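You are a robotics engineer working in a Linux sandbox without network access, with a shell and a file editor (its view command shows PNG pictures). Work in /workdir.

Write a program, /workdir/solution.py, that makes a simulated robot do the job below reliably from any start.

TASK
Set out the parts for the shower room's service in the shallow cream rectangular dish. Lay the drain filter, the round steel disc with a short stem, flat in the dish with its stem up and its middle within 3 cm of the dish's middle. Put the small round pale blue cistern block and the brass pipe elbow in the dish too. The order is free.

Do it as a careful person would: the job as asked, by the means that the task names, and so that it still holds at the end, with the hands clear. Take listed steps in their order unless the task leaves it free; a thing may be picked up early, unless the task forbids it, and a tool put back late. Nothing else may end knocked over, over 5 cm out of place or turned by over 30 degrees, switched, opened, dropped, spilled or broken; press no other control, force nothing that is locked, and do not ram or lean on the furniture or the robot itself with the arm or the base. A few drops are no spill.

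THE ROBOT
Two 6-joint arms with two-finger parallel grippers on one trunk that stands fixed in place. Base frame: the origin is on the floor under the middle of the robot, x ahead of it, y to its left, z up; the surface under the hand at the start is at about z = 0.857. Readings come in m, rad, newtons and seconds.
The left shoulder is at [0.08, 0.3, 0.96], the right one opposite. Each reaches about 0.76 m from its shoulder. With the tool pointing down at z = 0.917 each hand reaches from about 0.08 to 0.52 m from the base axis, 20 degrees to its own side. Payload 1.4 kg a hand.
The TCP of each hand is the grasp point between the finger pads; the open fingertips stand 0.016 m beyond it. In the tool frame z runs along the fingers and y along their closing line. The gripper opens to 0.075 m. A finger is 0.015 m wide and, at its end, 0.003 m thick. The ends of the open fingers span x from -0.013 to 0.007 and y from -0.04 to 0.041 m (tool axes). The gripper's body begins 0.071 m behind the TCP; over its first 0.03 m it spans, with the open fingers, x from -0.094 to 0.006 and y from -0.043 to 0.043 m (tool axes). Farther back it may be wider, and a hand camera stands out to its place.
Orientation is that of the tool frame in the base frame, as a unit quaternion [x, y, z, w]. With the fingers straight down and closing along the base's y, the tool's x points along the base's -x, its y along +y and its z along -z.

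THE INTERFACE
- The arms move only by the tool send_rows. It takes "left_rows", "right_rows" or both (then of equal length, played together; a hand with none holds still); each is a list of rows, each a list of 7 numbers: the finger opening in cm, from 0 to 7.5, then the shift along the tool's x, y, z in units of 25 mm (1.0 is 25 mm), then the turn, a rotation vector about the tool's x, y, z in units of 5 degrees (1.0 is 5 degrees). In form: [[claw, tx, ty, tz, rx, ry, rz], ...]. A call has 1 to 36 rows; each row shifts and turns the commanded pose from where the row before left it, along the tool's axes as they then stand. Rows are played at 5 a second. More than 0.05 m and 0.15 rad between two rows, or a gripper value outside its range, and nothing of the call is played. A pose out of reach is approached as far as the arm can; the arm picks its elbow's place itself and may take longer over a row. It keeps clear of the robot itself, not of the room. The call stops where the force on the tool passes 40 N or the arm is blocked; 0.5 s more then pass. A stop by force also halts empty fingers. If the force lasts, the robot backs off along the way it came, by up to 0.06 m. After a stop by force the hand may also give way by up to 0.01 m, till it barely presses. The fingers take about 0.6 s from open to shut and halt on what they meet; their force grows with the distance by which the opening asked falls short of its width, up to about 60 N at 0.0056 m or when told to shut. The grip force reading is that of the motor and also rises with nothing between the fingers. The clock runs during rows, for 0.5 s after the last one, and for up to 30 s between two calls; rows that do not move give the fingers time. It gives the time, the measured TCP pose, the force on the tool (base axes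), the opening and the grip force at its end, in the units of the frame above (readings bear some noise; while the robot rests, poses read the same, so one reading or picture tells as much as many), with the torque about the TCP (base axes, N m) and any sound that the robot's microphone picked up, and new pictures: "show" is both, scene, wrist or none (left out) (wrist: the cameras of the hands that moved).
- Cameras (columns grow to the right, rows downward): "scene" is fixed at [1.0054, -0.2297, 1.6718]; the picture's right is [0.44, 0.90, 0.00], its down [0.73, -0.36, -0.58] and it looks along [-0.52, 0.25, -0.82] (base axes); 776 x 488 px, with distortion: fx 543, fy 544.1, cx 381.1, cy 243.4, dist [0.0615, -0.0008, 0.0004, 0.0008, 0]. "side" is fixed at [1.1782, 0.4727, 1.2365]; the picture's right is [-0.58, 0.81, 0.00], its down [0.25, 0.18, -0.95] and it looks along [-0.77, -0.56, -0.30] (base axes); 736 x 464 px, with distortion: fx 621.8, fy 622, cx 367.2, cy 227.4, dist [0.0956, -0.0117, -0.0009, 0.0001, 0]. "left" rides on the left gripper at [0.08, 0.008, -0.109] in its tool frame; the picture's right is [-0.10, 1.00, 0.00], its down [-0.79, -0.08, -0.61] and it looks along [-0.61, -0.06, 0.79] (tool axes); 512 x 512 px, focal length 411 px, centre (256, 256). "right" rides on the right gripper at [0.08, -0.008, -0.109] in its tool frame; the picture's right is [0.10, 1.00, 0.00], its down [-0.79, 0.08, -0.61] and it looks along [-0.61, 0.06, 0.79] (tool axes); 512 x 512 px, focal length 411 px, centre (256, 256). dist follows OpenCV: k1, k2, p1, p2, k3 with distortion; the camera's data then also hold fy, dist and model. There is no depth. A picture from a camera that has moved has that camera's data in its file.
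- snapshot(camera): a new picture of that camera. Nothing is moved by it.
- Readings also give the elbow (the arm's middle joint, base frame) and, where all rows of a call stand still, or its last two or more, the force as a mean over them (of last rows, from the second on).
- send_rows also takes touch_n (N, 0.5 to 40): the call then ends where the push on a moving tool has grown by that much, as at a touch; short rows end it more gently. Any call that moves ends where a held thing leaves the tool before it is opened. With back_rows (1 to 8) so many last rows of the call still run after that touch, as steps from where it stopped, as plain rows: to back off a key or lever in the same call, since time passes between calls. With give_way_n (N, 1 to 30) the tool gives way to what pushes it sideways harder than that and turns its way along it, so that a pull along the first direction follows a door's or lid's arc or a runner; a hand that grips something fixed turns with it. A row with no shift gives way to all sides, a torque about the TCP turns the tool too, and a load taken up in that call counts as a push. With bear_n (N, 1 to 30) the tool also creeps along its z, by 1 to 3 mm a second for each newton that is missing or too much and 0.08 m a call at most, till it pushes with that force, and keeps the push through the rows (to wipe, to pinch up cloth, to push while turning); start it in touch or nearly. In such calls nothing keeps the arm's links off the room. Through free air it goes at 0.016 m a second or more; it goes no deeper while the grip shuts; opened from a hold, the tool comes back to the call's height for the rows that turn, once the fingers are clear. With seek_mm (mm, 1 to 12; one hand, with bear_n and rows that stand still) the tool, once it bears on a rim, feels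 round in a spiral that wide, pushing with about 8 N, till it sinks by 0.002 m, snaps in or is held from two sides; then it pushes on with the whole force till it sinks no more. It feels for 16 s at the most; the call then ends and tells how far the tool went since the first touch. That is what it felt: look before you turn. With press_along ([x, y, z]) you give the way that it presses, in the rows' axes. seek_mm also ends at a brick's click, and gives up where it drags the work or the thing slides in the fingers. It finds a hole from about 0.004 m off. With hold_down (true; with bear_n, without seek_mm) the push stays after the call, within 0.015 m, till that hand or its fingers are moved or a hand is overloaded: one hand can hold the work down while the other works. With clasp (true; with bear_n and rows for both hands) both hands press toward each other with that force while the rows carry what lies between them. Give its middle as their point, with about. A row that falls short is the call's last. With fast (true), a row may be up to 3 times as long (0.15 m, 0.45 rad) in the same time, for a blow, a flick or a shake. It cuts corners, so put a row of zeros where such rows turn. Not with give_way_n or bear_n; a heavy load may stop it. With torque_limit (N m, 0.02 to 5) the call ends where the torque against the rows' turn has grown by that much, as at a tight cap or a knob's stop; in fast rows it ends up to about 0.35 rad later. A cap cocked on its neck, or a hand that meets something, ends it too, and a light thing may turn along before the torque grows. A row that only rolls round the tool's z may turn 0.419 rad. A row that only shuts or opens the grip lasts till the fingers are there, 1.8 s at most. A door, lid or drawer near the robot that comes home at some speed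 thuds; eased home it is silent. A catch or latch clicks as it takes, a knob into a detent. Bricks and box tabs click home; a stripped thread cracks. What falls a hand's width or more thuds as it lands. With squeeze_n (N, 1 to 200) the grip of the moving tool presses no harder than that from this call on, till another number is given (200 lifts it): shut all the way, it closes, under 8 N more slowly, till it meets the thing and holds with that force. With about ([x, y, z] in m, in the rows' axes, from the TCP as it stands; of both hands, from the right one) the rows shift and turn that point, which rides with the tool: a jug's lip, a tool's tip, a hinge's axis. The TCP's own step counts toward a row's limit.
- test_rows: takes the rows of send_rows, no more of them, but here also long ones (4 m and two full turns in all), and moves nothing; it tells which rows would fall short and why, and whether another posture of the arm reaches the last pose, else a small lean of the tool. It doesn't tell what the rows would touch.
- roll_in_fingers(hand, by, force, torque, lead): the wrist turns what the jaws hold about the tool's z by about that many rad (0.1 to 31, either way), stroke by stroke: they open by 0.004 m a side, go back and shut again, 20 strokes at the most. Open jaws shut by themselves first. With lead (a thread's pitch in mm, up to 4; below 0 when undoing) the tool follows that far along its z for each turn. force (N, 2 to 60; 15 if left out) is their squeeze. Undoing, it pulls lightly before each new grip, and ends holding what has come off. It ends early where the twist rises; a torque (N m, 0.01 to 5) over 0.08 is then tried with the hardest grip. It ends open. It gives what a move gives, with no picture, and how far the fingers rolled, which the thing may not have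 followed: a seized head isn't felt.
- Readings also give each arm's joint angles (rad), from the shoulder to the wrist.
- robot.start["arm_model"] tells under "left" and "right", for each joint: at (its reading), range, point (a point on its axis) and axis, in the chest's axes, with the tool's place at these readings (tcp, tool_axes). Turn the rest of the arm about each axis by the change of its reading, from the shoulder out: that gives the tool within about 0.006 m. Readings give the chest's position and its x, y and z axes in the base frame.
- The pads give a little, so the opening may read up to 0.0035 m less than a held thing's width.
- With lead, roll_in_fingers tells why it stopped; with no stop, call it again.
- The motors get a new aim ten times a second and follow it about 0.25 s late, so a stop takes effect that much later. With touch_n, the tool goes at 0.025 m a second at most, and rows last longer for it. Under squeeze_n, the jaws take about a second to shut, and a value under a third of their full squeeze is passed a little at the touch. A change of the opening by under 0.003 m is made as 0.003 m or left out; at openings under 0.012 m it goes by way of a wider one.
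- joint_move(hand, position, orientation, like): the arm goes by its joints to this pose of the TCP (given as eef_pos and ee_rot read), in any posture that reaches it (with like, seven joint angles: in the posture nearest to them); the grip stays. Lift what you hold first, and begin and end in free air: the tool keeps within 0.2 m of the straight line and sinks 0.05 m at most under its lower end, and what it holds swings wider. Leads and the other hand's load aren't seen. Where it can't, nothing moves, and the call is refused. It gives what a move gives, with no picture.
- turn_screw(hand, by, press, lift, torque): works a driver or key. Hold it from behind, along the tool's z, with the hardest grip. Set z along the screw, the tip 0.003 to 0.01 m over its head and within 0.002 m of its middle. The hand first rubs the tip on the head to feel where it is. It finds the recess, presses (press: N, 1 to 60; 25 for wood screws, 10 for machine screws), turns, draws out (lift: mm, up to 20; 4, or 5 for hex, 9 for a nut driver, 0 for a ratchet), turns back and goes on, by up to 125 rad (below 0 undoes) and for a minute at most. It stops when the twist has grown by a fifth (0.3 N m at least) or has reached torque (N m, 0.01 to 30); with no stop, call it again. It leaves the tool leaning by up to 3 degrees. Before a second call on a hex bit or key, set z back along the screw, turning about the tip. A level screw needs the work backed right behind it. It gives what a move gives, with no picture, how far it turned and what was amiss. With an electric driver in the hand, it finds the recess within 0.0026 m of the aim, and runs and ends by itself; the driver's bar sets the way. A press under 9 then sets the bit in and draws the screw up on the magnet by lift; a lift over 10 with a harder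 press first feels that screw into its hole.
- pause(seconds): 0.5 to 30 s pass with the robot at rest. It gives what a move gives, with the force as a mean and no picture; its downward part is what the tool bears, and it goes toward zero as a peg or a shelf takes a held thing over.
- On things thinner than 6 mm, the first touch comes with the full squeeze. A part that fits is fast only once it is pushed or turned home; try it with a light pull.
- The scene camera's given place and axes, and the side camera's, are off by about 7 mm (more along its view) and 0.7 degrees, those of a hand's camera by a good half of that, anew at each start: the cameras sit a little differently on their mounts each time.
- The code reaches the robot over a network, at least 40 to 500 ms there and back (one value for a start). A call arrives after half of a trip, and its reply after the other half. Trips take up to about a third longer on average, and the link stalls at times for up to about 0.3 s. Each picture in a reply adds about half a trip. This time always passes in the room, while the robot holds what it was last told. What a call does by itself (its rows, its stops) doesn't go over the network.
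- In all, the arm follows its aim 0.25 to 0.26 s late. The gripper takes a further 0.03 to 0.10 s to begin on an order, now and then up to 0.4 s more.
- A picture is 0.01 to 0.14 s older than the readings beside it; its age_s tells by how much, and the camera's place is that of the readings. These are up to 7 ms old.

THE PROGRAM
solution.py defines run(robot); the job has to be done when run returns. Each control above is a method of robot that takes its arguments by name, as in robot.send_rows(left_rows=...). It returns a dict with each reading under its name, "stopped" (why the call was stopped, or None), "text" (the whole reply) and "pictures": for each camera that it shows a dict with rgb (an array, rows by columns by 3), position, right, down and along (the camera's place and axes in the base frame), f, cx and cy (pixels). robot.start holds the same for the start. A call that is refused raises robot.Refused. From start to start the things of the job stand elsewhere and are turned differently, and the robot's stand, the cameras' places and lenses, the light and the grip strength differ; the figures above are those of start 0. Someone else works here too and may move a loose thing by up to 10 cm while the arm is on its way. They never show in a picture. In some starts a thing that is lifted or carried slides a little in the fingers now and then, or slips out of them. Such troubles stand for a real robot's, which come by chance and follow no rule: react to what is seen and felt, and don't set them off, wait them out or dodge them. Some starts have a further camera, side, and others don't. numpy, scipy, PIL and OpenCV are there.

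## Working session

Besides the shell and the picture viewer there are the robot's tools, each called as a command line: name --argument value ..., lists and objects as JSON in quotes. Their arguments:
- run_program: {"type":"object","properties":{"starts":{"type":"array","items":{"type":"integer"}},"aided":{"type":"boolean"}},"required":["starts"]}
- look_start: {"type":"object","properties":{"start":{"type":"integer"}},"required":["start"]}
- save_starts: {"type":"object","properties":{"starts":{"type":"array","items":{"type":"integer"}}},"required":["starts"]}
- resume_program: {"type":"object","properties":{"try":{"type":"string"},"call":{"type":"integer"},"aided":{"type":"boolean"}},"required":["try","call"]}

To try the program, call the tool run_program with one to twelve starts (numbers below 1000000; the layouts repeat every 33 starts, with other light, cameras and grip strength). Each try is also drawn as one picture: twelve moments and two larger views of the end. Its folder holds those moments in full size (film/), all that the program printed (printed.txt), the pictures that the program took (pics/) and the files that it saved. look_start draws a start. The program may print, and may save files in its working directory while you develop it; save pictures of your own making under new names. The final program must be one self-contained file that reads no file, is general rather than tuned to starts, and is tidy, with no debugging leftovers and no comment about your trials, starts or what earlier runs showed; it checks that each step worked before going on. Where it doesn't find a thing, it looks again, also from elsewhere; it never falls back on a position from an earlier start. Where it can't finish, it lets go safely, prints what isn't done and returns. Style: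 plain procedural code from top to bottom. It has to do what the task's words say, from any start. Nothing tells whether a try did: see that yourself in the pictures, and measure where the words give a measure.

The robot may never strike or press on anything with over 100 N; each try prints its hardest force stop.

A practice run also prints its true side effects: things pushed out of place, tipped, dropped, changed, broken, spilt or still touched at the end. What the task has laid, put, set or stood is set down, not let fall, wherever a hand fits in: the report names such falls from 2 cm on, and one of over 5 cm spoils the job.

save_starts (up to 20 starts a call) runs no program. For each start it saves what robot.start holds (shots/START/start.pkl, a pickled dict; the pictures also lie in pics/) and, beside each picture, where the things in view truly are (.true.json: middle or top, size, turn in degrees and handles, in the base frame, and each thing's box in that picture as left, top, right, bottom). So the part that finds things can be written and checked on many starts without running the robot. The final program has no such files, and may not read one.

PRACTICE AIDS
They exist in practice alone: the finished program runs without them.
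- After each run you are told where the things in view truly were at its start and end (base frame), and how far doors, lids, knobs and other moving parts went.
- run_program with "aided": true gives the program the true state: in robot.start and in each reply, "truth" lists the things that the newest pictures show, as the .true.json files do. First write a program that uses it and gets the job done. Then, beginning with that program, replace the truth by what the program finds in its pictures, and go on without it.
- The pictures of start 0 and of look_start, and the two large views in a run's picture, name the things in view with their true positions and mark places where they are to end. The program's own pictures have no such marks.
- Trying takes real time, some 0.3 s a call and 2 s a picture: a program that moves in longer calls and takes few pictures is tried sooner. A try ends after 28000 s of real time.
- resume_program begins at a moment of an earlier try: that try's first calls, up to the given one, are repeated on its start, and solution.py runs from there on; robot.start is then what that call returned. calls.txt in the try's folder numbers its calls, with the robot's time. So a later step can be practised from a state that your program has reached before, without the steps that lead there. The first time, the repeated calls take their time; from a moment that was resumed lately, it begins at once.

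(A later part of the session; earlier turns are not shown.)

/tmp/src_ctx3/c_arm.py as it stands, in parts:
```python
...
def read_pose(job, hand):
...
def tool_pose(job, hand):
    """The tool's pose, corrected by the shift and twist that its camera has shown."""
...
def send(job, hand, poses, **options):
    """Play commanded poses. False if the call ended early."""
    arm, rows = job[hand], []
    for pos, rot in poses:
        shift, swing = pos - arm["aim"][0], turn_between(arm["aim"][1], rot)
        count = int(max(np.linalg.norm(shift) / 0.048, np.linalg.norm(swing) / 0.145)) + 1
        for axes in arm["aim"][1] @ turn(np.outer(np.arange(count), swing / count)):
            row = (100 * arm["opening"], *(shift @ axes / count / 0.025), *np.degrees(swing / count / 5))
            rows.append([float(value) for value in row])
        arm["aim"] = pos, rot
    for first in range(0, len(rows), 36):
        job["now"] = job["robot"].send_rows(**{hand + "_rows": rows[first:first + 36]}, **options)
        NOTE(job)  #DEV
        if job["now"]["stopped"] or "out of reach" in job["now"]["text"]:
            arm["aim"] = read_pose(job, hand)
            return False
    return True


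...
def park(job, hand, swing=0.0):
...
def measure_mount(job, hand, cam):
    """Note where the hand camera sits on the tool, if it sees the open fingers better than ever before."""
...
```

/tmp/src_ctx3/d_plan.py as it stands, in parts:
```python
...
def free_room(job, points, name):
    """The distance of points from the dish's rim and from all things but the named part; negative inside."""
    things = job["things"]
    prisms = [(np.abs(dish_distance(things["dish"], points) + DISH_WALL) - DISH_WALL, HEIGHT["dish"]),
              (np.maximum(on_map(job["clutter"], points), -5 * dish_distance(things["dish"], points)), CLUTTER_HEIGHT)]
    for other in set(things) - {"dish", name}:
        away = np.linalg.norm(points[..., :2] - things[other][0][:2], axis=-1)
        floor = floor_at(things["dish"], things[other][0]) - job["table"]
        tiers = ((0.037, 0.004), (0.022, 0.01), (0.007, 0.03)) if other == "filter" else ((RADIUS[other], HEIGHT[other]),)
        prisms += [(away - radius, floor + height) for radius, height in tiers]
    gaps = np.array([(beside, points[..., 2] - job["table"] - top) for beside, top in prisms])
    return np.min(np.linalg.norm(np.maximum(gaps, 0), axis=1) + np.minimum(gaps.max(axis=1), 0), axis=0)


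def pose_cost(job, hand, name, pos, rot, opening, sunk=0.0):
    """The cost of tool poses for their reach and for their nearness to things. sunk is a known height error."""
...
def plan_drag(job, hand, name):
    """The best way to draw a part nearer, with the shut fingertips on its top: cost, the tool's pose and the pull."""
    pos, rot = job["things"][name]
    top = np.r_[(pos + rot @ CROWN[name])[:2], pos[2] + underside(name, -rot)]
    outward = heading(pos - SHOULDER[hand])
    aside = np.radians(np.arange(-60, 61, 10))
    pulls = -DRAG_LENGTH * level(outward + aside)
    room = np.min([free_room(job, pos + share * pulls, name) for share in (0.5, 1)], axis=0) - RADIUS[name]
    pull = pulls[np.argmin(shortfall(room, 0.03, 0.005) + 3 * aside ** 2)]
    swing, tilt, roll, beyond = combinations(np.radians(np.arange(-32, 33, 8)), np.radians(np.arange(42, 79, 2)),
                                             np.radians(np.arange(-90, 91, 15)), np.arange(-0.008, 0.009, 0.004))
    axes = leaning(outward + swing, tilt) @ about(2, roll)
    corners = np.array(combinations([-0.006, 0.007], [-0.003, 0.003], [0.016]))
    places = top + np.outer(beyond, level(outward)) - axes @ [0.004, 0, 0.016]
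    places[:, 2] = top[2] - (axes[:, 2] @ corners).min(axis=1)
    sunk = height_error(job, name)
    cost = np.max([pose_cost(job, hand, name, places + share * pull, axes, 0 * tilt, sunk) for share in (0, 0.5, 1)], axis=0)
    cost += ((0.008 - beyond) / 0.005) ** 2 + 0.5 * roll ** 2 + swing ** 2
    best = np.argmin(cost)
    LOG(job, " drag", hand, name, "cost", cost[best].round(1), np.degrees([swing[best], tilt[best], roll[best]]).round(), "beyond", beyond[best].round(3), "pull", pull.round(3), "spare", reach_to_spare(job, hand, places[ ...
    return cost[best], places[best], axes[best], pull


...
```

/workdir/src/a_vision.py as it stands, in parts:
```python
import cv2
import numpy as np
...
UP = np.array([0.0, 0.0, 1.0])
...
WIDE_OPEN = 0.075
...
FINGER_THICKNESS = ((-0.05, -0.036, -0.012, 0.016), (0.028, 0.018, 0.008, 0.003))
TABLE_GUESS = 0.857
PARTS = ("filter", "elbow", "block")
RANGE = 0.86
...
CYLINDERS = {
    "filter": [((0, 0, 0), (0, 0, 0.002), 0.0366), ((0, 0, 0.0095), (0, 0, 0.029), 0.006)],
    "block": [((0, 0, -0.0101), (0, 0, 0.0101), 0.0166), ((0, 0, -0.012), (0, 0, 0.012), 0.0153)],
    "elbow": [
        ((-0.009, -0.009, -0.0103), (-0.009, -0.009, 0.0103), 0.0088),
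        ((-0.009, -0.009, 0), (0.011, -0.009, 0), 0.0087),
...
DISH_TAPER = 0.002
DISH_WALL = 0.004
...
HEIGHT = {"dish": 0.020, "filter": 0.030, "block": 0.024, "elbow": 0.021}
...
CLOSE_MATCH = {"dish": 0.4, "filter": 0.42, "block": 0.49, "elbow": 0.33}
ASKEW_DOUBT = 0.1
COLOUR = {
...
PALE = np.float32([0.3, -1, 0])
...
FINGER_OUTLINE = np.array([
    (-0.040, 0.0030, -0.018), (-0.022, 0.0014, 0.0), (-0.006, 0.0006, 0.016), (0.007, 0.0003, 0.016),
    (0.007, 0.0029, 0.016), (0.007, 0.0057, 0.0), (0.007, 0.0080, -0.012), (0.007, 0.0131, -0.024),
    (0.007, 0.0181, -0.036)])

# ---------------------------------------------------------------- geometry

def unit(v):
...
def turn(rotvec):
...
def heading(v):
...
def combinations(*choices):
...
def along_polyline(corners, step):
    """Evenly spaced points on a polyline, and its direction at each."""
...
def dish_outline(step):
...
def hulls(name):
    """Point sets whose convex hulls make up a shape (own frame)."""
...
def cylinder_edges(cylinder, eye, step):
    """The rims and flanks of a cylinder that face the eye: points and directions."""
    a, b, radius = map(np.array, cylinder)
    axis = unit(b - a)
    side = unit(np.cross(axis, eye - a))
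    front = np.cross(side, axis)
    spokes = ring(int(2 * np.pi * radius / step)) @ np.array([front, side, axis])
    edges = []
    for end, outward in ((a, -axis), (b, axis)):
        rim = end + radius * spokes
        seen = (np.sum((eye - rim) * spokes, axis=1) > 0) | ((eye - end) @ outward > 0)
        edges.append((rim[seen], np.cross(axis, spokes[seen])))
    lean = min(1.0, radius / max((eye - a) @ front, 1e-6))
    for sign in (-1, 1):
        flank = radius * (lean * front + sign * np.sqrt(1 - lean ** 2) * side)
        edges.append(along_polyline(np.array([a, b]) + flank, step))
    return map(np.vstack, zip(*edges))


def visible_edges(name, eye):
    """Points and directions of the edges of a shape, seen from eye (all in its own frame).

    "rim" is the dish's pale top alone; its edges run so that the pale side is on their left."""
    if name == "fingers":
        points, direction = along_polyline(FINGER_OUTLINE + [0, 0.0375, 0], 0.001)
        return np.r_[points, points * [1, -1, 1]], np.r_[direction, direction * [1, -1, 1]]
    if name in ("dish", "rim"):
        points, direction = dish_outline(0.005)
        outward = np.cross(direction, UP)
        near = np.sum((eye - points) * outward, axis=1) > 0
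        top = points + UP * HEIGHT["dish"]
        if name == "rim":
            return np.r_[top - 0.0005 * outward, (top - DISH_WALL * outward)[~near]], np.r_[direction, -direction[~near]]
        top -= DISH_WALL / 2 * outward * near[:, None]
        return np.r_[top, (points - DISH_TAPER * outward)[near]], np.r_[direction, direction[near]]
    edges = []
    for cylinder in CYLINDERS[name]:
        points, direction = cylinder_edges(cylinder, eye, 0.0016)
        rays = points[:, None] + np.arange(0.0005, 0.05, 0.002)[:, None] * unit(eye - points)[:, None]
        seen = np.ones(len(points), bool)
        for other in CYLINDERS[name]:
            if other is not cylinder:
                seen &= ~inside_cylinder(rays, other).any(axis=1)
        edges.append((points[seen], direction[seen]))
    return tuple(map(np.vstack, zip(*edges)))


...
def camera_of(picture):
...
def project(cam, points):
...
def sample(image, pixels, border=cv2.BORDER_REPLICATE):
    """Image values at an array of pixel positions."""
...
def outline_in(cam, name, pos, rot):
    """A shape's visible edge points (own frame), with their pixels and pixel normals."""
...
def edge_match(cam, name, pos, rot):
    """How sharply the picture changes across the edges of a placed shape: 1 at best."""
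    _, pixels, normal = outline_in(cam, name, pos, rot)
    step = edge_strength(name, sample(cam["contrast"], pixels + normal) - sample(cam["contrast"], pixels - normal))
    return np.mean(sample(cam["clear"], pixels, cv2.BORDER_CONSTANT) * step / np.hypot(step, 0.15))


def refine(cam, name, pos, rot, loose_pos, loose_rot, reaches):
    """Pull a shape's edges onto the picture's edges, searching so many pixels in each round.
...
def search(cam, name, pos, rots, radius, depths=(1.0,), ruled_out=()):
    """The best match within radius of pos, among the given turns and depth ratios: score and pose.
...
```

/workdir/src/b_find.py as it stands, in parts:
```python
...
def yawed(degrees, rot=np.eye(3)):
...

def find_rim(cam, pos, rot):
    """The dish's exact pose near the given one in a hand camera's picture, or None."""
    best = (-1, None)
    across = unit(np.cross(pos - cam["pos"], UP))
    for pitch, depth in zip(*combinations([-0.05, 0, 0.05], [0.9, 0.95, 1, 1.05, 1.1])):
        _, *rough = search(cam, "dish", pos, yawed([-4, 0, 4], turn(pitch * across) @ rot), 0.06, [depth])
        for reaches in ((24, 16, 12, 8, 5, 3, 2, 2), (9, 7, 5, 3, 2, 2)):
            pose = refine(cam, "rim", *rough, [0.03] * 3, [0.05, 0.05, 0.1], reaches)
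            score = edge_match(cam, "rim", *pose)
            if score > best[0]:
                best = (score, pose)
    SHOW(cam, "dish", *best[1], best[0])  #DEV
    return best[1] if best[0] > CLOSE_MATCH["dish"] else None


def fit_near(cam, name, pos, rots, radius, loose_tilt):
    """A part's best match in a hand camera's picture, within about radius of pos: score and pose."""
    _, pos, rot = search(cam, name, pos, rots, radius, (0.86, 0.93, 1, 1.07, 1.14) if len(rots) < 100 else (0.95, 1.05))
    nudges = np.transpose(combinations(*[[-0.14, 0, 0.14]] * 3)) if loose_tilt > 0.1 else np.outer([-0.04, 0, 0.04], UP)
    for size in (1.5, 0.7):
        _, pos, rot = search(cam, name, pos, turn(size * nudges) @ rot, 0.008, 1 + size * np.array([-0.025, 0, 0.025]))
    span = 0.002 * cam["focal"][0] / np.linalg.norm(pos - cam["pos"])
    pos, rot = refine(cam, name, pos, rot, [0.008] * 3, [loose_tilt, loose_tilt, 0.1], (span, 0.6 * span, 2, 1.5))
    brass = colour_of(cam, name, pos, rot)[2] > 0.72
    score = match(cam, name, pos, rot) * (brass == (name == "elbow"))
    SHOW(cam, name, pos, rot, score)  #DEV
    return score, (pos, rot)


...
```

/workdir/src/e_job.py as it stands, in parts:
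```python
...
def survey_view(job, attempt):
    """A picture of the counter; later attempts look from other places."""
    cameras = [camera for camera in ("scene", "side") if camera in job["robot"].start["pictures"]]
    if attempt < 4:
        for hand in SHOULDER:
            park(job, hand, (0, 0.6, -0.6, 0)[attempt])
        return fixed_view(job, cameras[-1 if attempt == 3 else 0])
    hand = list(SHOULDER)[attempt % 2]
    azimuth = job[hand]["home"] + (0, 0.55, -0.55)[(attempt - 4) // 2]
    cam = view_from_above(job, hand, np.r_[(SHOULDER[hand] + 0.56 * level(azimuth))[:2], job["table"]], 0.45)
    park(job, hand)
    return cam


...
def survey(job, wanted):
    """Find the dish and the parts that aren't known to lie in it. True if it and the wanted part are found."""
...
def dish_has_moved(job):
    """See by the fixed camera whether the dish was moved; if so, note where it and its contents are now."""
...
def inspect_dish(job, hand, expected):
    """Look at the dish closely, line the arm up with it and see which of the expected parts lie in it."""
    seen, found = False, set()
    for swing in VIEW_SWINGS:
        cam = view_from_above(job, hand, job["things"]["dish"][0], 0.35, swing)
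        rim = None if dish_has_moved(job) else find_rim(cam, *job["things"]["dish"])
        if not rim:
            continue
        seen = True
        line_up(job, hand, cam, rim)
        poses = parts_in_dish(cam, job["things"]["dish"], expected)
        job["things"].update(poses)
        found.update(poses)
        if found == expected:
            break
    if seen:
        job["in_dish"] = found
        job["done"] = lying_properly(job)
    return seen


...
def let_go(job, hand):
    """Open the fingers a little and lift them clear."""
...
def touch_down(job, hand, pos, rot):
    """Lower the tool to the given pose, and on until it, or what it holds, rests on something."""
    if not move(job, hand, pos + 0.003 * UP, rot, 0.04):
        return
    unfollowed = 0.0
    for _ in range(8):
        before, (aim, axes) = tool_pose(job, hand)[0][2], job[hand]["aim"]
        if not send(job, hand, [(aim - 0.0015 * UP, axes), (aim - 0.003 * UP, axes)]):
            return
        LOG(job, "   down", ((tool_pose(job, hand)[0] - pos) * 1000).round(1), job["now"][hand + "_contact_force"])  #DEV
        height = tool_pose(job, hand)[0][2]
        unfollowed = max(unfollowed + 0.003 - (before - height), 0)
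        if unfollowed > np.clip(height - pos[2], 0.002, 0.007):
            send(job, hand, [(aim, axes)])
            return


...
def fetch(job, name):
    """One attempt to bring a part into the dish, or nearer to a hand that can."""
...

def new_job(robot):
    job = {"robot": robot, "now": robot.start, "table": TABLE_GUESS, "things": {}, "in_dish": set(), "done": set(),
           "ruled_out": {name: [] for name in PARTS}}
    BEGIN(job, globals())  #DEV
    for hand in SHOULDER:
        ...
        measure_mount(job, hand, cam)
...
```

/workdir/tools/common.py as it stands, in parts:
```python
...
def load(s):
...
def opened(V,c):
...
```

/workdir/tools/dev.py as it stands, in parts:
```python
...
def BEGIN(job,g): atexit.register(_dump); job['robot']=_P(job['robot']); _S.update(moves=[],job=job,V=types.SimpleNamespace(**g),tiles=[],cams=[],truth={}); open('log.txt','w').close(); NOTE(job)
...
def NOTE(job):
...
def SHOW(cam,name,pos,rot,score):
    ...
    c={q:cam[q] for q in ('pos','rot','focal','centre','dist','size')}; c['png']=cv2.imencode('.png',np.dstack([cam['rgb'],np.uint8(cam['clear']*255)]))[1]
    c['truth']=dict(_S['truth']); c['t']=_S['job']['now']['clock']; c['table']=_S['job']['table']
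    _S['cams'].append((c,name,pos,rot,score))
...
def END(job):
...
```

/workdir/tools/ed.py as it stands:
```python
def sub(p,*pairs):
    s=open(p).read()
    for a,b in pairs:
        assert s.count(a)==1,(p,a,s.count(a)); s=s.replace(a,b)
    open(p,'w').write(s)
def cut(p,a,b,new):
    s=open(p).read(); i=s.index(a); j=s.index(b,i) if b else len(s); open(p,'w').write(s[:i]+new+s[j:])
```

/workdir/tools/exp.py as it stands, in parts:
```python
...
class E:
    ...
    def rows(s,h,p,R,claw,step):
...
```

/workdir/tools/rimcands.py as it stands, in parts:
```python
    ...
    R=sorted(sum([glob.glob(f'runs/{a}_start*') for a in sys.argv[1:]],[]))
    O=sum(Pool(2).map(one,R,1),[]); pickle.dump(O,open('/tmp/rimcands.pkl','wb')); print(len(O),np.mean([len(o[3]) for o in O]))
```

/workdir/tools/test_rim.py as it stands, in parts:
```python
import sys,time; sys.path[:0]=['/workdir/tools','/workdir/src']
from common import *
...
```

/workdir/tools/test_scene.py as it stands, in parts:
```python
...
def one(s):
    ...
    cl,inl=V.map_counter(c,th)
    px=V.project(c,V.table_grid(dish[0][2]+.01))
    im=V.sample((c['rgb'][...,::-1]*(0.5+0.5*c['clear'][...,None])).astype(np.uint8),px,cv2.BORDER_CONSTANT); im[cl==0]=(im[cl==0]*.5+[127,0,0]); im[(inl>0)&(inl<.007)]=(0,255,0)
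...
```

```bash
cd /workdir && export OMP_NUM_THREADS=1 OPENBLAS_NUM_THREADS=1 && cat > /tmp/e2.py <<'E'
import sys; sys.path.insert(0,'/workdir/tools')
from ed import *
cut('/workdir/src/b_find.py','def find_rim(','def fit_near(','''def edges_beyond(cam, pos, rot):
    """The strength of edges that run just outside the placed dish, as they do where it is fitted too small."""
    corners = cv2.convexHull(np.float32(project(cam, pos + hulls("dish")[0] @ rot.T)))[:, 0]
    pixels, direction = along_polyline(np.r_[corners, corners[:1]], 6)
    lines = pixels[:, None] + np.arange(3, 19)[:, None] * (direction[:, ::-1] * [1, -1])[:, None]
    paleness = sample(cam["contrast"], lines) @ PALE
    steps = (paleness[:, 2:] - paleness[:, :-2]) * sample(cam["clear"], lines[:, 1:-1], cv2.BORDER_CONSTANT)
    return np.abs(cv2.blur(steps / np.hypot(steps, CLEAR_STEP), (1, 7))).max(axis=1).mean()


def find_rim(cam, pos, rot):
    """The dish's exact pose near the given one in a hand camera's picture, or None."""
    across, poses = unit(np.cross(pos - cam["pos"], UP)), []
    for pitch, depth in zip(*combinations(np.linspace(-0.1, 0.1, 5), np.linspace(0.85, 1.15, 7))):
        _, *rough = search(cam, "dish", pos, yawed([-4, 0, 4], turn(pitch * across) @ rot), 0.06, [depth])
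        for reaches in ((24, 16, 12, 8, 5, 3, 2, 2), (9, 7, 5, 3, 2, 2)):
            poses.append(refine(cam, "rim", *rough, [0.03] * 3, [0.05, 0.05, 0.1], reaches))
    best = max(poses, key=lambda pose: edge_match(cam, "rim", *pose) - 0.7 * edges_beyond(cam, *pose))
    SHOW(cam, "dish", *best, edge_match(cam, "rim", *best))  #DEV
    return best if edge_match(cam, "rim", *best) > CLOSE_MATCH["dish"] else None


''')
sub('/workdir/src/a_vision.py',('np.hypot(step, 0.15)','np.hypot(step, CLEAR_STEP)'),('PALE = ','CLEAR_STEP = 0.15\nPALE = '))
sub('/workdir/src/e_job.py',('''        rim = None if dish_has_moved(job) else find_rim(cam, *job["things"]["dish"])
        if not rim:
            continue
''','''        if dish_has_moved(job):
            continue
        rim = find_rim(cam, *job["things"]["dish"])
        if not rim:
            job[hand].update(shift=np.zeros(3), twist=np.eye(3))
            continue
'''))
E
python3 /tmp/e2.py && cat > /tmp/t8.py <<'E'
import sys,time; sys.path[:0]=['/workdir/tools','/workdir/src']
from common import *
import e_job as V
O=pickle.load(open('/tmp/rimcands.pkl','rb')); F=[np.array([[s,V.edges_beyond(opened(V,c),p,r)] for s,p,r in K]) for _,_,c,K in O]
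for w in ([1,0],[1,-.5],[1,-.7],[1,-1]):
    M=[];bad=[]
    for (run,k,c,K),f in zip(O,F):
        if k==219 or 'start4' in run and K[0][0]<.3: continue
        j=1 if '011_start8' in run and k in(10,25,30) else 0
        s=f@w; far=np.array([np.linalg.norm(q[1]-K[j][1])>.009 for q in K])
        if far.any():
            M.append(s[~far].max()-s[far].max())
            if M[-1]<.02: bad.append((run[5:],k,round(M[-1],2),int(1000*np.linalg.norm(K[np.argmax(s-9*~far)][1]-K[j][1]))))
    print(w,np.percentile(M,[0,5,10,25,50]).round(2),bad)
E
python3 /tmp/t8.py | sed 's/np.float64//g'; timeout 450 python3 tools/test_rim.py 011 014 015
```

```text
[1, 0] [-0.1   0.    0.03  0.06  0.09] [('011_start18', 18, (0.0), 15), ('011_start8', 10, (-0.1), 17), ('011_start8', 25, (-0.09), 18), ('011_start8', 30, (-0.02), 18), ('014_start18', 38, (0.01), 11), ('014_start18', 47, (0.0), 9), ('014_start18', 215, (0.01), 16)]
[1, -0.5] [-0.06  0.01  0.04  0.06  0.12] [('011_start18', 18, (0.01), 15), ('011_start8', 10, (-0.06), 17), ('011_start8', 25, (-0.02), 18), ('014_start18', 47, (0.0), 9), ('014_start18', 193, (0.01), 10)]
[1, -0.7] [-0.04  0.01  0.03  0.05  0.11] [('011_start18', 18, (0.02), 15), ('011_start8', 10, (-0.04), 17), ('011_start8', 25, (0.0), 18), ('011_start8', 30, (0.01), 14), ('014_start18', 47, (0.0), 9), ('014_start18', 193, (-0.0), 10)]
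[1, -1] [-0.03  0.    0.02  0.05  0.1 ] [('011_start8', 10, (-0.03), 15), ('011_start8', 25, (-0.01), 14), ('011_start8', 30, (-0.0), 14), ('014_start18', 47, (0.0), 9), ('014_start18', 78, (0.01), 9), ('014_start18', 193, (-0.02), 10), ('014_start44', 10, (0.01), 14)]
70 time 1.5574641261781965
runs/014_start18 39 best 0.34 worst 0.32 dev 33 | run 0.34 dev 0
runs/011_start8 10 best 0.55 worst 0.41 dev 31 | run 0.55 dev 0
runs/011_start8 25 best 0.64 worst 0.55 dev 18 | run 0.54 dev 19
runs/011_start18 18 best 0.45 worst 0.45 dev 1 | run 0.44 dev 18
runs/014_start18 193 best 0.47 worst 0.42 dev 10 | run 0.47 dev 0
runs/011_start18 6 best 0.60 worst 0.55 dev 8 | run 0.59 dev 0
runs/014_start18 47 best 0.47 worst 0.43 dev 8 | run 0.43 dev 8
runs/015_start13 6 best 0.73 worst 0.69 dev 7 | run 0.73 dev 0
runs/015_start13 15 best 0.71 worst 0.68 dev 6 | run 0.71 dev 0
runs/014_start18 38 best 0.32 worst 0.31 dev 5 | run 0.31 dev 5
runs/015_start12 56 best 0.44 worst 0.40 dev 5 | run 0.43 dev 0
runs/015_start12 109 best 0.51 worst 0.49 dev 3 | run 0.48 dev 3
runs/014_start18 34 best 0.52 worst 0.52 dev 1 | run 0.52 dev 1
runs/015_start12 89 best 0.49 worst 0.49 dev 1 | run 0.48 dev 1
```

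```bash
cd /workdir && export OMP_NUM_THREADS=1 OPENBLAS_NUM_THREADS=1 && cat > /tmp/e3.py <<'E'
import sys; sys.path.insert(0,'/workdir/tools')
from ed import *
sub('/workdir/src/b_find.py',('''    corners = cv2.convexHull(np.float32(project(cam, pos + hulls("dish")[0] @ rot.T)))[:, 0]
    pixels, direction = along_polyline(np.r_[corners, corners[:1]], 6)
    lines = pixels[:, None] + np.arange(3, 19)[:, None] * (direction[:, ::-1] * [1, -1])[:, None]
''','''    _, pixels, normal = outline_in(cam, "contour", pos, rot)
    lines = pixels[:, None] - np.arange(3, 19)[:, None] * normal[:, None]
'''))
cut('/workdir/src/a_vision.py','def visible_edges(','    edges = []\n    for cylinder in CYLINDERS[name]:','''def dish_edges(which, eye):
    """The dish's edges: all plain ones ("dish"), the outermost ("contour") or those of its pale top ("rim")."""
    points, direction = dish_outline(0.005)
    outward = np.cross(direction, UP)
    near = np.sum((eye - points) * outward, axis=1) > 0
    top, foot = points + UP * HEIGHT["dish"], points - DISH_TAPER * outward
    if which == "contour":
        return np.where(near[:, None], foot, top), direction
    if which == "rim":
        return np.r_[top - 0.0005 * outward, (top - DISH_WALL * outward)[~near]], np.r_[direction, -direction[~near]]
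    return np.r_[top - DISH_WALL / 2 * outward * near[:, None], foot[near]], np.r_[direction, direction[near]]


def visible_edges(name, eye):
    """Points and directions of the edges of a shape, seen from eye (all in its own frame)."""
    if name == "fingers":
        points, direction = along_polyline(FINGER_OUTLINE + [0, WIDE_OPEN / 2, 0], 0.001)
        return np.r_[points, points * [1, -1, 1]], np.r_[direction, direction * [1, -1, 1]]
    if name not in PARTS:
        return dish_edges(name, eye)
''')
E
python3 /tmp/e3.py; python3 /tmp/t8.py | sed 's/np.float64//g'
```

```text
[1, 0] [-0.1   0.    0.03  0.06  0.09] [('011_start18', 18, (0.0), 15), ('011_start8', 10, (-0.1), 17), ('011_start8', 25, (-0.09), 18), ('011_start8', 30, (-0.02), 18), ('014_start18', 38, (0.01), 11), ('014_start18', 47, (0.0), 9), ('014_start18', 215, (0.01), 16)]
[1, -0.5] [-0.01  0.02  0.04  0.06  0.12] [('011_start18', 18, (0.0), 15), ('011_start8', 10, (-0.01), 17), ('011_start8', 25, (-0.0), 18), ('014_start18', 47, (0.0), 9)]
[1, -0.7] [-0.    0.03  0.04  0.06  0.11] [('011_start18', 18, (0.0), 15), ('014_start18', 47, (-0.0), 9), ('014_start18', 193, (0.01), 10)]
[1, -1] [-0.01  0.03  0.04  0.05  0.1 ] [('011_start18', 18, (-0.0), 15), ('011_start8', 10, (0.02), 15), ('014_start18', 47, (-0.0), 9), ('014_start18', 193, (-0.01), 10)]
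```

```bash
cd /workdir && export OMP_NUM_THREADS=1 OPENBLAS_NUM_THREADS=1 && cat > /tmp/e4.py <<'E'
import sys; sys.path.insert(0,'/workdir/tools')
from ed import *
cut('/workdir/src/a_vision.py','import cv2','# ---------------------------------------------------------------- geometry','''"""Set out the drain filter, the brass elbow and the cistern block in the cream dish.

The scene camera finds the things by their outlines and colours. For each part, a hand camera lines its arm
up with the dish and finds the part again from close by. The hand grips the part, carries it low, feels it
down onto the dish's floor and looks whether all lies as asked. What doesn't is fetched again.

Lengths are in m and angles in rad unless noted. A pose is a pair: position and rotation matrix.
"""
import cv2
import numpy as np
from scipy.spatial.transform import Rotation
from dev import *  #DEV

UP = np.array([0.0, 0.0, 1.0])

# ---------------------------------------------------------------- the robot

SHOULDER = {"left": np.array([0.06, 0.3, 0.96]), "right": np.array([0.06, -0.3, 0.96])}  # on the upright axis
SHOULDER_OUT, UPPER_ARM, FOREARM, WRIST_LINK = 0.02, 0.264, 0.2522, 0.074
STRETCHED = 0.5145  # upper arm and forearm at their straightest
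WRIST_IN_TOOL = np.array([-0.044, 0.0, -0.1663])
JOINT_RANGE = np.array([[-2.4, -1.4, 0.14, -1.26, -1.45, -1.88], [2.4, 2.0, 2.7, 1.72, 1.45, 1.88]])
FRICTION_LAG = np.array([0.0035, 0.011, 0.007, 0.005, 0.003, 0.003])  # how far each joint trails its aim
WIDE_OPEN = 0.075

# A finger in tool axes: its plate (x, z), its thickness over z, and its outline as the hand camera sees it.
FINGER_PLATE = np.array([(0.007, -0.055), (0.007, 0.016), (-0.006, 0.016), (-0.055, -0.03), (-0.094, -0.047)])
FINGER_THICKNESS = ((-0.05, -0.036, -0.012, 0.016), (0.028, 0.018, 0.008, 0.003))
FINGER_OUTLINE = np.array([
    (-0.040, 0.0030, -0.018), (-0.022, 0.0014, 0.0), (-0.006, 0.0006, 0.016), (0.007, 0.0003, 0.016),
    (0.007, 0.0029, 0.016), (0.007, 0.0057, 0.0), (0.007, 0.0080, -0.012), (0.007, 0.0131, -0.024),
    (0.007, 0.0181, -0.036)])

# ---------------------------------------------------------------- the things

PARTS = ("filter", "elbow", "block")

# The parts are made of cylinders (end, end, radius).
CYLINDERS = {
    "filter": [((0, 0, 0), (0, 0, 0.002), 0.0366), ((0, 0, 0.0095), (0, 0, 0.029), 0.006)],
    "block": [((0, 0, -0.0101), (0, 0, 0.0101), 0.0166), ((0, 0, -0.012), (0, 0, 0.012), 0.0153)],
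    "elbow": [
        ((-0.009, -0.009, -0.0103), (-0.009, -0.009, 0.0103), 0.0088),
        ((-0.009, -0.009, 0), (0.011, -0.009, 0), 0.0087),
        ((-0.009, -0.009, 0), (-0.009, 0.011, 0), 0.0087),
        ((0.011, -0.009, 0), (0.021, -0.009, 0), 0.0098),
        ((-0.009, 0.011, 0), (-0.009, 0.021, 0), 0.0098),
    ],
}
DISH_HALF = np.array([0.120, 0.075])
DISH_CORNER, DISH_TAPER, DISH_WALL, DISH_FLOOR = 0.014, 0.002, 0.004, 0.0045
RADIUS = {"dish": 0.14, "filter": 0.037, "block": 0.017, "elbow": 0.028}
HEIGHT = {"dish": 0.020, "filter": 0.030, "block": 0.024, "elbow": 0.021}
CROWN = {"filter": (0, 0, 0.029), "block": (0, 0, 0), "elbow": (-0.009, -0.009, 0)}  # where fingertips can bear
GRIP_WIDTH = {"filter": (0.006, 0.018), "block": (0.018, 0.04), "elbow": (0.012, 0.064)}  # openings of a hold

# Ways to grip the elbow: the closing line's angle (degrees), its middle (x, y), the width there, and a cost.
ELBOW_GRIPS = [
    (0, 0.001, -0.007, 0.040, 0.0), (90, -0.007, 0.001, 0.040, 0.0),
    (15, 0.002, -0.0055, 0.042, 0.3), (75, -0.0055, 0.002, 0.042, 0.3),
    (-12, 0.001, -0.008, 0.044, 0.4), (102, -0.008, 0.001, 0.044, 0.4),
    (45, -0.003, -0.003, 0.040, 0.6), (135, 0.001, 0.001, 0.057, 1.0)]

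# ---------------------------------------------------------------- settings

NOMINAL_COUNTER = 0.857  # the stated height, used till the scene camera has measured it
SEARCH_RANGE = 0.86  # things are looked for this far from the shoulders
GRID_LOW, GRID_HIGH, CELL = (-0.3, -1.2), (1.0, 1.2), 0.003  # the maps of the counter
CLUTTER_HEIGHT = 0.03  # allowed for other things beside a part

# The least match that counts as a find: anywhere, and from close by. A leaning fit has to be better by a margin.
MATCH = {"dish": 0.55, "filter": 0.5, "block": 0.57, "elbow": 0.31}
CLOSE_MATCH = {"dish": 0.4, "filter": 0.42, "block": 0.49, "elbow": 0.33}
ASKEW_MARGIN = 0.1

# In the terms of contrast_image: each part's range of colour less the counter's, paleness, and a plain edge.
COLOUR = {
    "filter": ((-0.7, -0.6, -0.75), (0.4, 0.3, -0.1)),
    "block": ((-0.2, -0.9, -1.3), (0.7, 0.1, -0.35)),
    "elbow": ((-0.9, -0.3, 0.1), (-0.1, 0.9, 1.1)),
}
PALE = np.float32([0.3, -1, 0])
CLEAR_STEP = 0.15

GRIP_FORCE = 30  # N
CARRY_HEIGHT = 0.035  # over the counter: clear of the rim, and no great fall for a part that slips
DRAG_LENGTH, DRAG_PRESS = 0.06, 0.006
TOO_COSTLY = 10  # a plan that costs more is out of reach or too tight
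MOST_ATTEMPTS = 12  # for each part
VIEW_SWINGS = (0, 0.35, -0.35)  # the sides from which a hand camera looks, in turn


''')
import re
for f in 'abcde':
    import glob
    p=glob.glob(f'/workdir/src/{f}_*.py')[0]; s=open(p).read()
    s=s.replace('ASKEW_DOUBT','ASKEW_MARGIN').replace('TABLE_GUESS','NOMINAL_COUNTER'); s=re.sub(r'(?<![A-Z_])RANGE\b','SEARCH_RANGE',s)
    s=s.replace('job["table"]','job["counter"]').replace('"table":','"counter":').replace('table_z','counter_z').replace('table_grid','counter_grid')
    open(p,'w').write(s)
sub('/workdir/src/c_arm.py',('''        job["now"] = job["robot"].send_rows(**{hand + "_rows": rows[first:first + 36]}, **options)
        NOTE(job)  #DEV
''','''        try:
            job["now"] = job["robot"].send_rows(**{hand + "_rows": rows[first:first + 36]}, **options)
        except job["robot"].Refused as refusal:
            job["now"] = dict(job["now"], stopped=f"refused: {refusal}")
        NOTE(job)  #DEV
'''),('False if the call ended early.','False if the call ended early or was refused.'))
cut('/workdir/src/e_job.py','def new_job(',None,'''def set_down_and_let_go(job):
    for hand in SHOULDER:
        if job[hand]["opening"] == 0:
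            touch_down(job, hand, *tool_pose(job, hand))
        let_go(job, hand)


# ---------------------------------------------------------------- the job

def new_job(robot):
    job = {
        "robot": robot,
        "now": robot.start,  # the latest readings
        "counter": NOMINAL_COUNTER,
        "things": {},  # poses, by name
        "in_dish": set(),  # the parts last seen in the dish
        "done": set(),  # those of them that lie as asked
        "ruled_out": {name: [] for name in PARTS},  # circles in which a close look didn't find the part
    }
    BEGIN(job, globals())  #DEV
    for hand in SHOULDER:
        pos, rot = read_pose(job, hand)
        cam = camera_of(robot.start["pictures"][hand])
        job[hand] = {
            "aim": (pos, rot),  # the commanded pose
            "opening": WIDE_OPEN,
            "bias": np.zeros(3),  # added to the aim for what the tool falls short
            "shift": np.zeros(3),  # with twist, the error of the pose readings
            "twist": np.eye(3),
            "home": heading(pos - SHOULDER[hand]),
            "camera_box": ((cam["pos"] - pos) @ rot, rot.T @ cam["rot"]),  # the camera's stated pose on the tool
            "mount": (-1, None, None),  # the score and pose of its best measurement
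        }
        measure_mount(job, hand, cam)
    return job


def next_part(job, attempts):
    """The part to fetch next, or None. One in the filter's way comes first; a stubborn one lets the others by."""
    waiting = [name for name in PARTS if name not in job["done"] and attempts[name] < MOST_ATTEMPTS]
    return min(waiting, key=lambda name: (attempts[name] // 3, name not in job["in_dish"] - {"filter"}), default=None)


def run(robot):
    job = new_job(robot)
    attempts = dict.fromkeys(PARTS, 0)
    while name := next_part(job, attempts):
        attempts[name] += 1
        try:
            if survey(job, name):
                fetch(job, name)
            else:
                attempts[name] += 3
        except (robot.Refused, cv2.error, ValueError) as trouble:
            print(f"An attempt on the {name} was broken off: {trouble}")
            set_down_and_let_go(job)
    for hand in SHOULDER:
        park(job, hand)
    for name in PARTS:
        if name not in job["done"]:
            print(f"Not done: the {name} wasn't seen lying in the dish as asked.")
    END(job)  #DEV
''')
sub('/workdir/src/e_job.py',('for _ in range(8):\n        before','for _ in range(12):\n        before'))
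E
python3 /tmp/e4.py; sed -i "s/\['table'\]/['counter']/" tools/dev.py; sed -i 's/table_grid/counter_grid/' tools/test_scene.py; python3 tools/build.py final; awk 'length>120{print FILENAME": "FNR": "length}' solution.py; python3 --version; python3 tools/build.py tools/exp_drop.py
```

```text
1299 lines
unused: set()
solution.py: 847: 122
solution.py: 925: 125
Python 3.13.15
1348 lines
unused: set()
```

run_program --starts '[13,12,14,15]' --aided true

```text
start 13: the program crashed; ended at 7 s after 5 calls; force stops 0; side effects: none; picture: runs/016_start13/film.png
truly, at the start (base frame, m): drain hair trap middle [0.601, 0.287, 0.867], turned 16.0 degrees; cream welcome tray top [0.57, -0.027, 0.856], turned 176.0 degrees; cistern block middle [0.72, -0.182, 0.864], turned 112.0 degrees; cream welcome tray middle [0.57, -0.027, 0.862], turned 176.0 degrees; brass elbow middle [0.644, -0.311, 0.863], turned 94.0 degrees; rechargeable cell middle [0.768, -0.341, 0.862], turned -97.0 degrees; rechargeable cell middle [0.771, -0.309, 0.862], turned -97.0 degrees; rechargeable cell middle [0.764, -0.378, 0.862], turned -99.0 degrees; sewing things drawer middle [0.602, -0.569, 0.676], slid to 0.0 (shut 0.0, open 0.304); cell tray middle [0.807, -0.344, 0.861], turned -95.0 degrees; plain soap round middle [0.809, 0.228, 0.861], turned 85.0 degrees; spare soaps drawer middle [0.655, 0.011, 0.676], slid to 0.0 (shut 0.0, open 0.304); plain soap round middle [0.818, 0.167, 0.861], turned 85.0 degrees; plain soap round middle [0.798, 0.108, 0.861], turned 85.0 degrees
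truly, at the end (base frame, m): drain hair trap middle [0.601, 0.287, 0.867], turned 16.0 degrees; cream welcome tray top [0.57, -0.027, 0.856], turned 176.0 degrees; cistern block middle [0.72, -0.182, 0.864], turned 112.0 degrees; cream welcome tray middle [0.57, -0.027, 0.862], turned 176.0 degrees; brass elbow middle [0.644, -0.311, 0.863], turned 94.0 degrees
truly, parts that move: sewing things drawer slides from 0 (shut) to 304 (open) mm: 0 at the start, 0 to 0 on the way, 0 at the end; spare soaps drawer slides from 0 (shut) to 304 (open) mm: 0 at the start, 0 to 0 on the way, 0 at the end
Traceback (most recent call last):
  File "solution.py", line 1312, in run
    if survey(job, name):
       ~~~~~~^^^^^^^^^^^
  File "solution.py", line 1034, in survey
    SHOW(cam, name, *found[name], cam["score"] if pose else -1)  #DEV
    ~~~~^^^^^^^^^^^^^^^^^^^^^^^^^^^^^^^^^^^^^^^^^^^^^^^^^^^^^^^
  File "/workdir/tools/dev.py", line 36, in SHOW
    c['truth']=dict(_S['truth']); c['t']=_S['job']['now']['clock']; c['counter']=_S['job']['table']
                                                                                 ~~~~~~~~~^^^^^^^^^
KeyError: 'table'

start 12: the program crashed; ended at 7 s after 5 calls; force stops 0; side effects: none; picture: runs/016_start12/film.png
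truly, at the start (base frame, m): drain hair trap middle [0.58, 0.268, 0.879], turned 13.0 degrees; cream welcome tray top [0.602, 0.111, 0.868], turned -171.0 degrees; cistern block middle [0.728, -0.198, 0.876], turned -178.0 degrees; cream welcome tray middle [0.602, 0.111, 0.874], turned -171.0 degrees; brass elbow middle [0.562, -0.233, 0.875], turned -87.0 degrees; sewing things drawer middle [0.639, -0.535, 0.688], slid to 0.0 (shut 0.0, open 0.304); rechargeable cell middle [0.793, -0.3, 0.875], turned -94.0 degrees; rechargeable cell middle [0.792, -0.337, 0.875], turned -96.0 degrees; rechargeable cell middle [0.795, -0.268, 0.875], turned -94.0 degrees; plain soap round middle [0.807, 0.27, 0.873], turned 87.0 degrees; spare soaps drawer middle [0.664, 0.046, 0.688], slid to 0.0 (shut 0.0, open 0.304); plain soap round middle [0.802, 0.15, 0.873], turned 87.0 degrees; plain soap round middle [0.82, 0.21, 0.873], turned 87.0 degrees; cell tray middle [0.832, -0.301, 0.873], turned -93.0 degrees; flat key middle [0.813, -0.418, 0.868], turned 107.0 degrees
truly, at the end (base frame, m): drain hair trap middle [0.58, 0.268, 0.879], turned 13.0 degrees; cream welcome tray top [0.602, 0.111, 0.868], turned -171.0 degrees; cistern block middle [0.728, -0.198, 0.876], turned -178.0 degrees; cream welcome tray middle [0.602, 0.111, 0.874], turned -171.0 degrees; brass elbow middle [0.562, -0.233, 0.875], turned -87.0 degrees
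truly, parts that move: sewing things drawer slides from 0 (shut) to 304 (open) mm: 0 at the start, 0 to 0 on the way, 0 at the end; spare soaps drawer slides from 0 (shut) to 304 (open) mm: 0 at the start, 0 to 0 on the way, 0 at the end
Traceback (most recent call last):
  File "solution.py", line 1312, in run
    if survey(job, name):
       ~~~~~~^^^^^^^^^^^
  File "solution.py", line 1034, in survey
    SHOW(cam, name, *found[name], cam["score"] if pose else -1)  #DEV
    ~~~~^^^^^^^^^^^^^^^^^^^^^^^^^^^^^^^^^^^^^^^^^^^^^^^^^^^^^^^
  File "/workdir/tools/dev.py", line 36, in SHOW
    c['truth']=dict(_S['truth']); c['t']=_S['job']['now']['clock']; c['counter']=_S['job']['table']
                                                                                 ~~~~~~~~~^^^^^^^^^
KeyError: 'table'

start 14: the program crashed; ended at 7 s after 5 calls; force stops 0; side effects: none; picture: runs/016_start14/film.png
truly, at the start (base frame, m): drain hair trap middle [0.671, 0.244, 0.881], turned 22.0 degrees; cream welcome tray top [0.656, -0.029, 0.871], turned -1.0 degrees; cistern block middle [0.717, -0.229, 0.878], turned 121.0 degrees; cream welcome tray middle [0.656, -0.029, 0.876], turned -1.0 degrees; brass elbow middle [0.636, -0.304, 0.877], turned 141.0 degrees; plain soap round middle [0.779, 0.285, 0.875], turned 91.0 degrees; sewing things drawer middle [0.654, -0.528, 0.691], slid to 0.0 (shut 0.0, open 0.304); rechargeable cell middle [0.795, -0.285, 0.877], turned -91.0 degrees; rechargeable cell middle [0.796, -0.322, 0.877], turned -93.0 degrees; rechargeable cell middle [0.795, -0.253, 0.877], turned -91.0 degrees; spare soaps drawer middle [0.648, 0.054, 0.691], slid to 0.0 (shut 0.0, open 0.304); plain soap round middle [0.794, 0.225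, 0.875], turned 91.0 degrees; plain soap round middle [0.78, 0.165, 0.875], turned 91.0 degrees; cell tray middle [0.834, -0.284, 0.875], turned -89.0 degrees; flat key middle [0.821, -0.402, 0.87], turned 111.0 degrees; travel bottle middle [0.828, 0.396, 0.915], turned 91.0 degrees
truly, at the end (base frame, m): drain hair trap middle [0.671, 0.244, 0.881], turned 22.0 degrees; cream welcome tray top [0.656, -0.029, 0.871], turned -1.0 degrees; cistern block middle [0.717, -0.229, 0.878], turned 121.0 degrees; cream welcome tray middle [0.656, -0.029, 0.876], turned -1.0 degrees; brass elbow middle [0.636, -0.304, 0.877], turned 141.0 degrees
truly, parts that move: sewing things drawer slides from 0 (shut) to 304 (open) mm: 0 at the start, 0 to 0 on the way, 0 at the end; spare soaps drawer slides from 0 (shut) to 304 (open) mm: 0 at the start, 0 to 0 on the way, 0 at the end
Traceback (most recent call last):
  File "solution.py", line 1312, in run
    if survey(job, name):
       ~~~~~~^^^^^^^^^^^
  File "solution.py", line 1034, in survey
    SHOW(cam, name, *found[name], cam["score"] if pose else -1)  #DEV
    ~~~~^^^^^^^^^^^^^^^^^^^^^^^^^^^^^^^^^^^^^^^^^^^^^^^^^^^^^^^
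  File "/workdir/tools/dev.py", line 36, in SHOW
    c['truth']=dict(_S['truth']); c['t']=_S['job']['now']['clock']; c['counter']=_S['job']['table']
                                                                                 ~~~~~~~~~^^^^^^^^^
KeyError: 'table'

start 15: the program crashed; ended at 7 s after 5 calls; force stops 0; side effects: none; picture: runs/016_start15/film.png
truly, at the start (base frame, m): drain hair trap middle [0.646, 0.197, 0.875], turned 43.0 degrees; cream welcome tray top [0.575, 0.03, 0.864], turned 174.0 degrees; cistern block middle [0.707, -0.283, 0.872], turned 29.0 degrees; cream welcome tray middle [0.575, 0.03, 0.87], turned 174.0 degrees; brass elbow middle [0.555, -0.106, 0.871], turned -55.0 degrees; rechargeable cell middle [0.785, -0.321, 0.871], turned -97.0 degrees; rechargeable cell middle [0.782, -0.353, 0.871], turned -97.0 degrees; rechargeable cell middle [0.779, -0.389, 0.871], turned -99.0 degrees; sewing things drawer middle [0.616, -0.58, 0.684], slid to 0.0 (shut 0.0, open 0.304); cell tray middle [0.821, -0.356, 0.869], turned -95.0 degrees; plain soap round middle [0.825, 0.216, 0.869], turned 85.0 degrees; flat key middle [0.795, -0.472, 0.863], turned 105.0 degrees
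truly, at the end (base frame, m): drain hair trap middle [0.646, 0.197, 0.875], turned 43.0 degrees; cream welcome tray top [0.575, 0.03, 0.864], turned 174.0 degrees; cistern block middle [0.707, -0.283, 0.872], turned 29.0 degrees; cream welcome tray middle [0.575, 0.03, 0.87], turned 174.0 degrees; brass elbow middle [0.555, -0.106, 0.871], turned -55.0 degrees
truly, parts that move: sewing things drawer slides from 0 (shut) to 304 (open) mm: 0 at the start, 0 to 0 on the way, 0 at the end
Traceback (most recent call last):
  File "solution.py", line 1312, in run
    if survey(job, name):
       ~~~~~~^^^^^^^^^^^
  File "solution.py", line 1034, in survey
    SHOW(cam, name, *found[name], cam["score"] if pose else -1)  #DEV
    ~~~~^^^^^^^^^^^^^^^^^^^^^^^^^^^^^^^^^^^^^^^^^^^^^^^^^^^^^^^
  File "/workdir/tools/dev.py", line 36, in SHOW
    c['truth']=dict(_S['truth']); c['t']=_S['job']['now']['clock']; c['counter']=_S['job']['table']
                                                                                 ~~~~~~~~~^^^^^^^^^
KeyError: 'table'
```

```bash
cd /workdir && sed -i "s/\['table'\]/['counter']/g" tools/dev.py && cat > /tmp/e5.py <<'E'
import sys; sys.path.insert(0,'/workdir/tools')
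from ed import *
sub('/workdir/src/d_plan.py',
('''        tiers = ((0.037, 0.004), (0.022, 0.01), (0.007, 0.03)) if other == "filter" else ((RADIUS[other], HEIGHT[other]),)
''','''        tiers = FILTER_TIERS if other == "filter" else [(RADIUS[other], HEIGHT[other])]
'''),
('''    cost = np.max([pose_cost(job, hand, name, places + share * pull, axes, 0 * tilt, sunk) for share in (0, 0.5, 1)], axis=0)
    cost += ((0.008 - beyond) / 0.005) ** 2 + 0.5 * roll ** 2 + swing ** 2
''','''    on_the_way = [pose_cost(job, hand, name, places + share * pull, axes, 0 * tilt, sunk) for share in (0, 0.5, 1)]
    cost = np.max(on_the_way, axis=0) + ((0.008 - beyond) / 0.005) ** 2 + 0.5 * roll ** 2 + swing ** 2
'''))
sub('/workdir/src/a_vision.py',('CROWN = ','FILTER_TIERS = [(0.037, 0.004), (0.022, 0.01), (0.007, 0.03)]  # radius and height of its brim, cone and stem\nCROWN = '))
E
python3 /tmp/e5.py; python3 tools/build.py tools/exp_drop.py; grep -n "table" src/*.py tools/exp_drop.py tools/dev.py
```

```text
1349 lines
unused: set()
```

run_program --starts '[13,14,15]' --aided true

```text
start 13: the program ran to its end; ended at 394 s after 160 calls; force stops 0; side effects: cistern block was let fall 3 cm into its place; picture: runs/017_start13/film.png
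truly, at the start (base frame, m): drain hair trap middle [0.601, 0.287, 0.867], turned 16.0 degrees; cream welcome tray top [0.57, -0.027, 0.856], turned 176.0 degrees; cistern block middle [0.72, -0.182, 0.864], turned 112.0 degrees; cream welcome tray middle [0.57, -0.027, 0.862], turned 176.0 degrees; brass elbow middle [0.644, -0.311, 0.863], turned 94.0 degrees; rechargeable cell middle [0.768, -0.341, 0.862], turned -97.0 degrees; rechargeable cell middle [0.771, -0.309, 0.862], turned -97.0 degrees; rechargeable cell middle [0.764, -0.378, 0.862], turned -99.0 degrees; sewing things drawer middle [0.602, -0.569, 0.676], slid to 0.0 (shut 0.0, open 0.304); cell tray middle [0.807, -0.344, 0.861], turned -95.0 degrees; plain soap round middle [0.809, 0.228, 0.861], turned 85.0 degrees; spare soaps drawer middle [0.655, 0.011, 0.676], slid to 0.0 (shut 0.0, open 0.304); plain soap round middle [0.818, 0.167, 0.861], turned 85.0 degrees; plain soap round middle [0.798, 0.108, 0.861], turned 85.0 degrees
truly, at the end (base frame, m): drain hair trap middle [0.588, -0.027, 0.871], turned -8.0 degrees; cream welcome tray top [0.587, -0.027, 0.856], turned 162.0 degrees; cistern block middle [0.662, -0.095, 0.873], turned 164.0 degrees; cream welcome tray middle [0.587, -0.027, 0.862], turned 162.0 degrees; brass elbow middle [0.601, -0.078, 0.876], turned 62.0 degrees
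truly, parts that move: sewing things drawer slides from 0 (shut) to 304 (open) mm: 0 at the start, 0 to 0 on the way, 0 at the end; spare soaps drawer slides from 0 (shut) to 304 (open) mm: 0 at the start, 0 to 0 on the way, 0 at the end; cell test key slides from 0 (shut) to 3 (open) mm: -0 at the start, -0 to -0 on the way, -0 at the end; door keys drawer slides from 0 (shut) to 304 (open) mm: 0 at the start, 0 to 0 on the way, 0 at the end

start 14: the program ran to its end; ended at 402 s after 179 calls; force stops 0; side effects: none; picture: runs/017_start14/film.png
truly, at the start (base frame, m): drain hair trap middle [0.671, 0.244, 0.881], turned 22.0 degrees; cream welcome tray top [0.656, -0.029, 0.871], turned -1.0 degrees; cistern block middle [0.717, -0.229, 0.878], turned 121.0 degrees; cream welcome tray middle [0.656, -0.029, 0.876], turned -1.0 degrees; brass elbow middle [0.636, -0.304, 0.877], turned 141.0 degrees; plain soap round middle [0.779, 0.285, 0.875], turned 91.0 degrees; sewing things drawer middle [0.654, -0.528, 0.691], slid to 0.0 (shut 0.0, open 0.304); rechargeable cell middle [0.795, -0.285, 0.877], turned -91.0 degrees; rechargeable cell middle [0.796, -0.322, 0.877], turned -93.0 degrees; rechargeable cell middle [0.795, -0.253, 0.877], turned -91.0 degrees; spare soaps drawer middle [0.648, 0.054, 0.691], slid to 0.0 (shut 0.0, open 0.304); plain soap round middle [0.794, 0.225, 0.875], turned 91.0 degrees; plain soap round middle [0.78, 0.165, 0.875], turned 91.0 degrees; cell tray middle [0.834, -0.284, 0.875], turned -89.0 degrees; flat key middle [0.821, -0.402, 0.87], turned 111.0 degrees; travel bottle middle [0.828, 0.396, 0.915], turned 91.0 degrees
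truly, at the end (base frame, m): drain hair trap middle [0.658, -0.022, 0.885], turned 4.0 degrees; cream welcome tray top [0.659, -0.025, 0.871], turned -1.0 degrees; cistern block middle [0.589, 0.015, 0.882], turned 176.0 degrees; cream welcome tray middle [0.659, -0.025, 0.876], turned -1.0 degrees; brass elbow middle [0.59, -0.05, 0.891], turned -164.0 degrees
truly, parts that move: sewing things drawer slides from 0 (shut) to 304 (open) mm: 0 at the start, 0 to 0 on the way, 0 at the end; spare soaps drawer slides from 0 (shut) to 304 (open) mm: 0 at the start, 0 to 0 on the way, 0 at the end; cell test key slides from 0 (shut) to 3 (open) mm: -0 at the start, -0 to -0 on the way, -0 at the end

start 15: the program ran to its end; ended at 483 s after 235 calls; force stops 0; side effects: none; picture: runs/017_start15/film.png
truly, at the start (base frame, m): drain hair trap middle [0.646, 0.197, 0.875], turned 43.0 degrees; cream welcome tray top [0.575, 0.03, 0.864], turned 174.0 degrees; cistern block middle [0.707, -0.283, 0.872], turned 29.0 degrees; cream welcome tray middle [0.575, 0.03, 0.87], turned 174.0 degrees; brass elbow middle [0.555, -0.106, 0.871], turned -55.0 degrees; rechargeable cell middle [0.785, -0.321, 0.871], turned -97.0 degrees; rechargeable cell middle [0.782, -0.353, 0.871], turned -97.0 degrees; rechargeable cell middle [0.779, -0.389, 0.871], turned -99.0 degrees; sewing things drawer middle [0.616, -0.58, 0.684], slid to 0.0 (shut 0.0, open 0.304); cell tray middle [0.821, -0.356, 0.869], turned -95.0 degrees; plain soap round middle [0.825, 0.216, 0.869], turned 85.0 degrees; flat key middle [0.795, -0.472, 0.863], turned 105.0 degrees
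truly, at the end (base frame, m): drain hair trap middle [0.579, 0.003, 0.879], turned 7.0 degrees; cream welcome tray top [0.567, 0.006, 0.864], turned 171.0 degrees; cistern block middle [0.626, -0.027, 0.876], turned -75.0 degrees; cream welcome tray middle [0.567, 0.006, 0.87], turned 171.0 degrees; brass elbow middle [0.506, 0.028, 0.887], turned -118.0 degrees
truly, parts that move: sewing things drawer slides from 0 (shut) to 304 (open) mm: 0 at the start, 0 to 0 on the way, 0 at the end; spare soaps drawer slides from 0 (shut) to 304 (open) mm: 0 at the start, 0 to 0 on the way, 0 at the end; door keys drawer slides from 0 (shut) to 304 (open) mm: 0 at the start, 0 to 0 on the way, 0 at the end; cell test key slides from 0 (shut) to 3 (open) mm: -0 at the start, -0 to -0 on the way, -0 at the end
```

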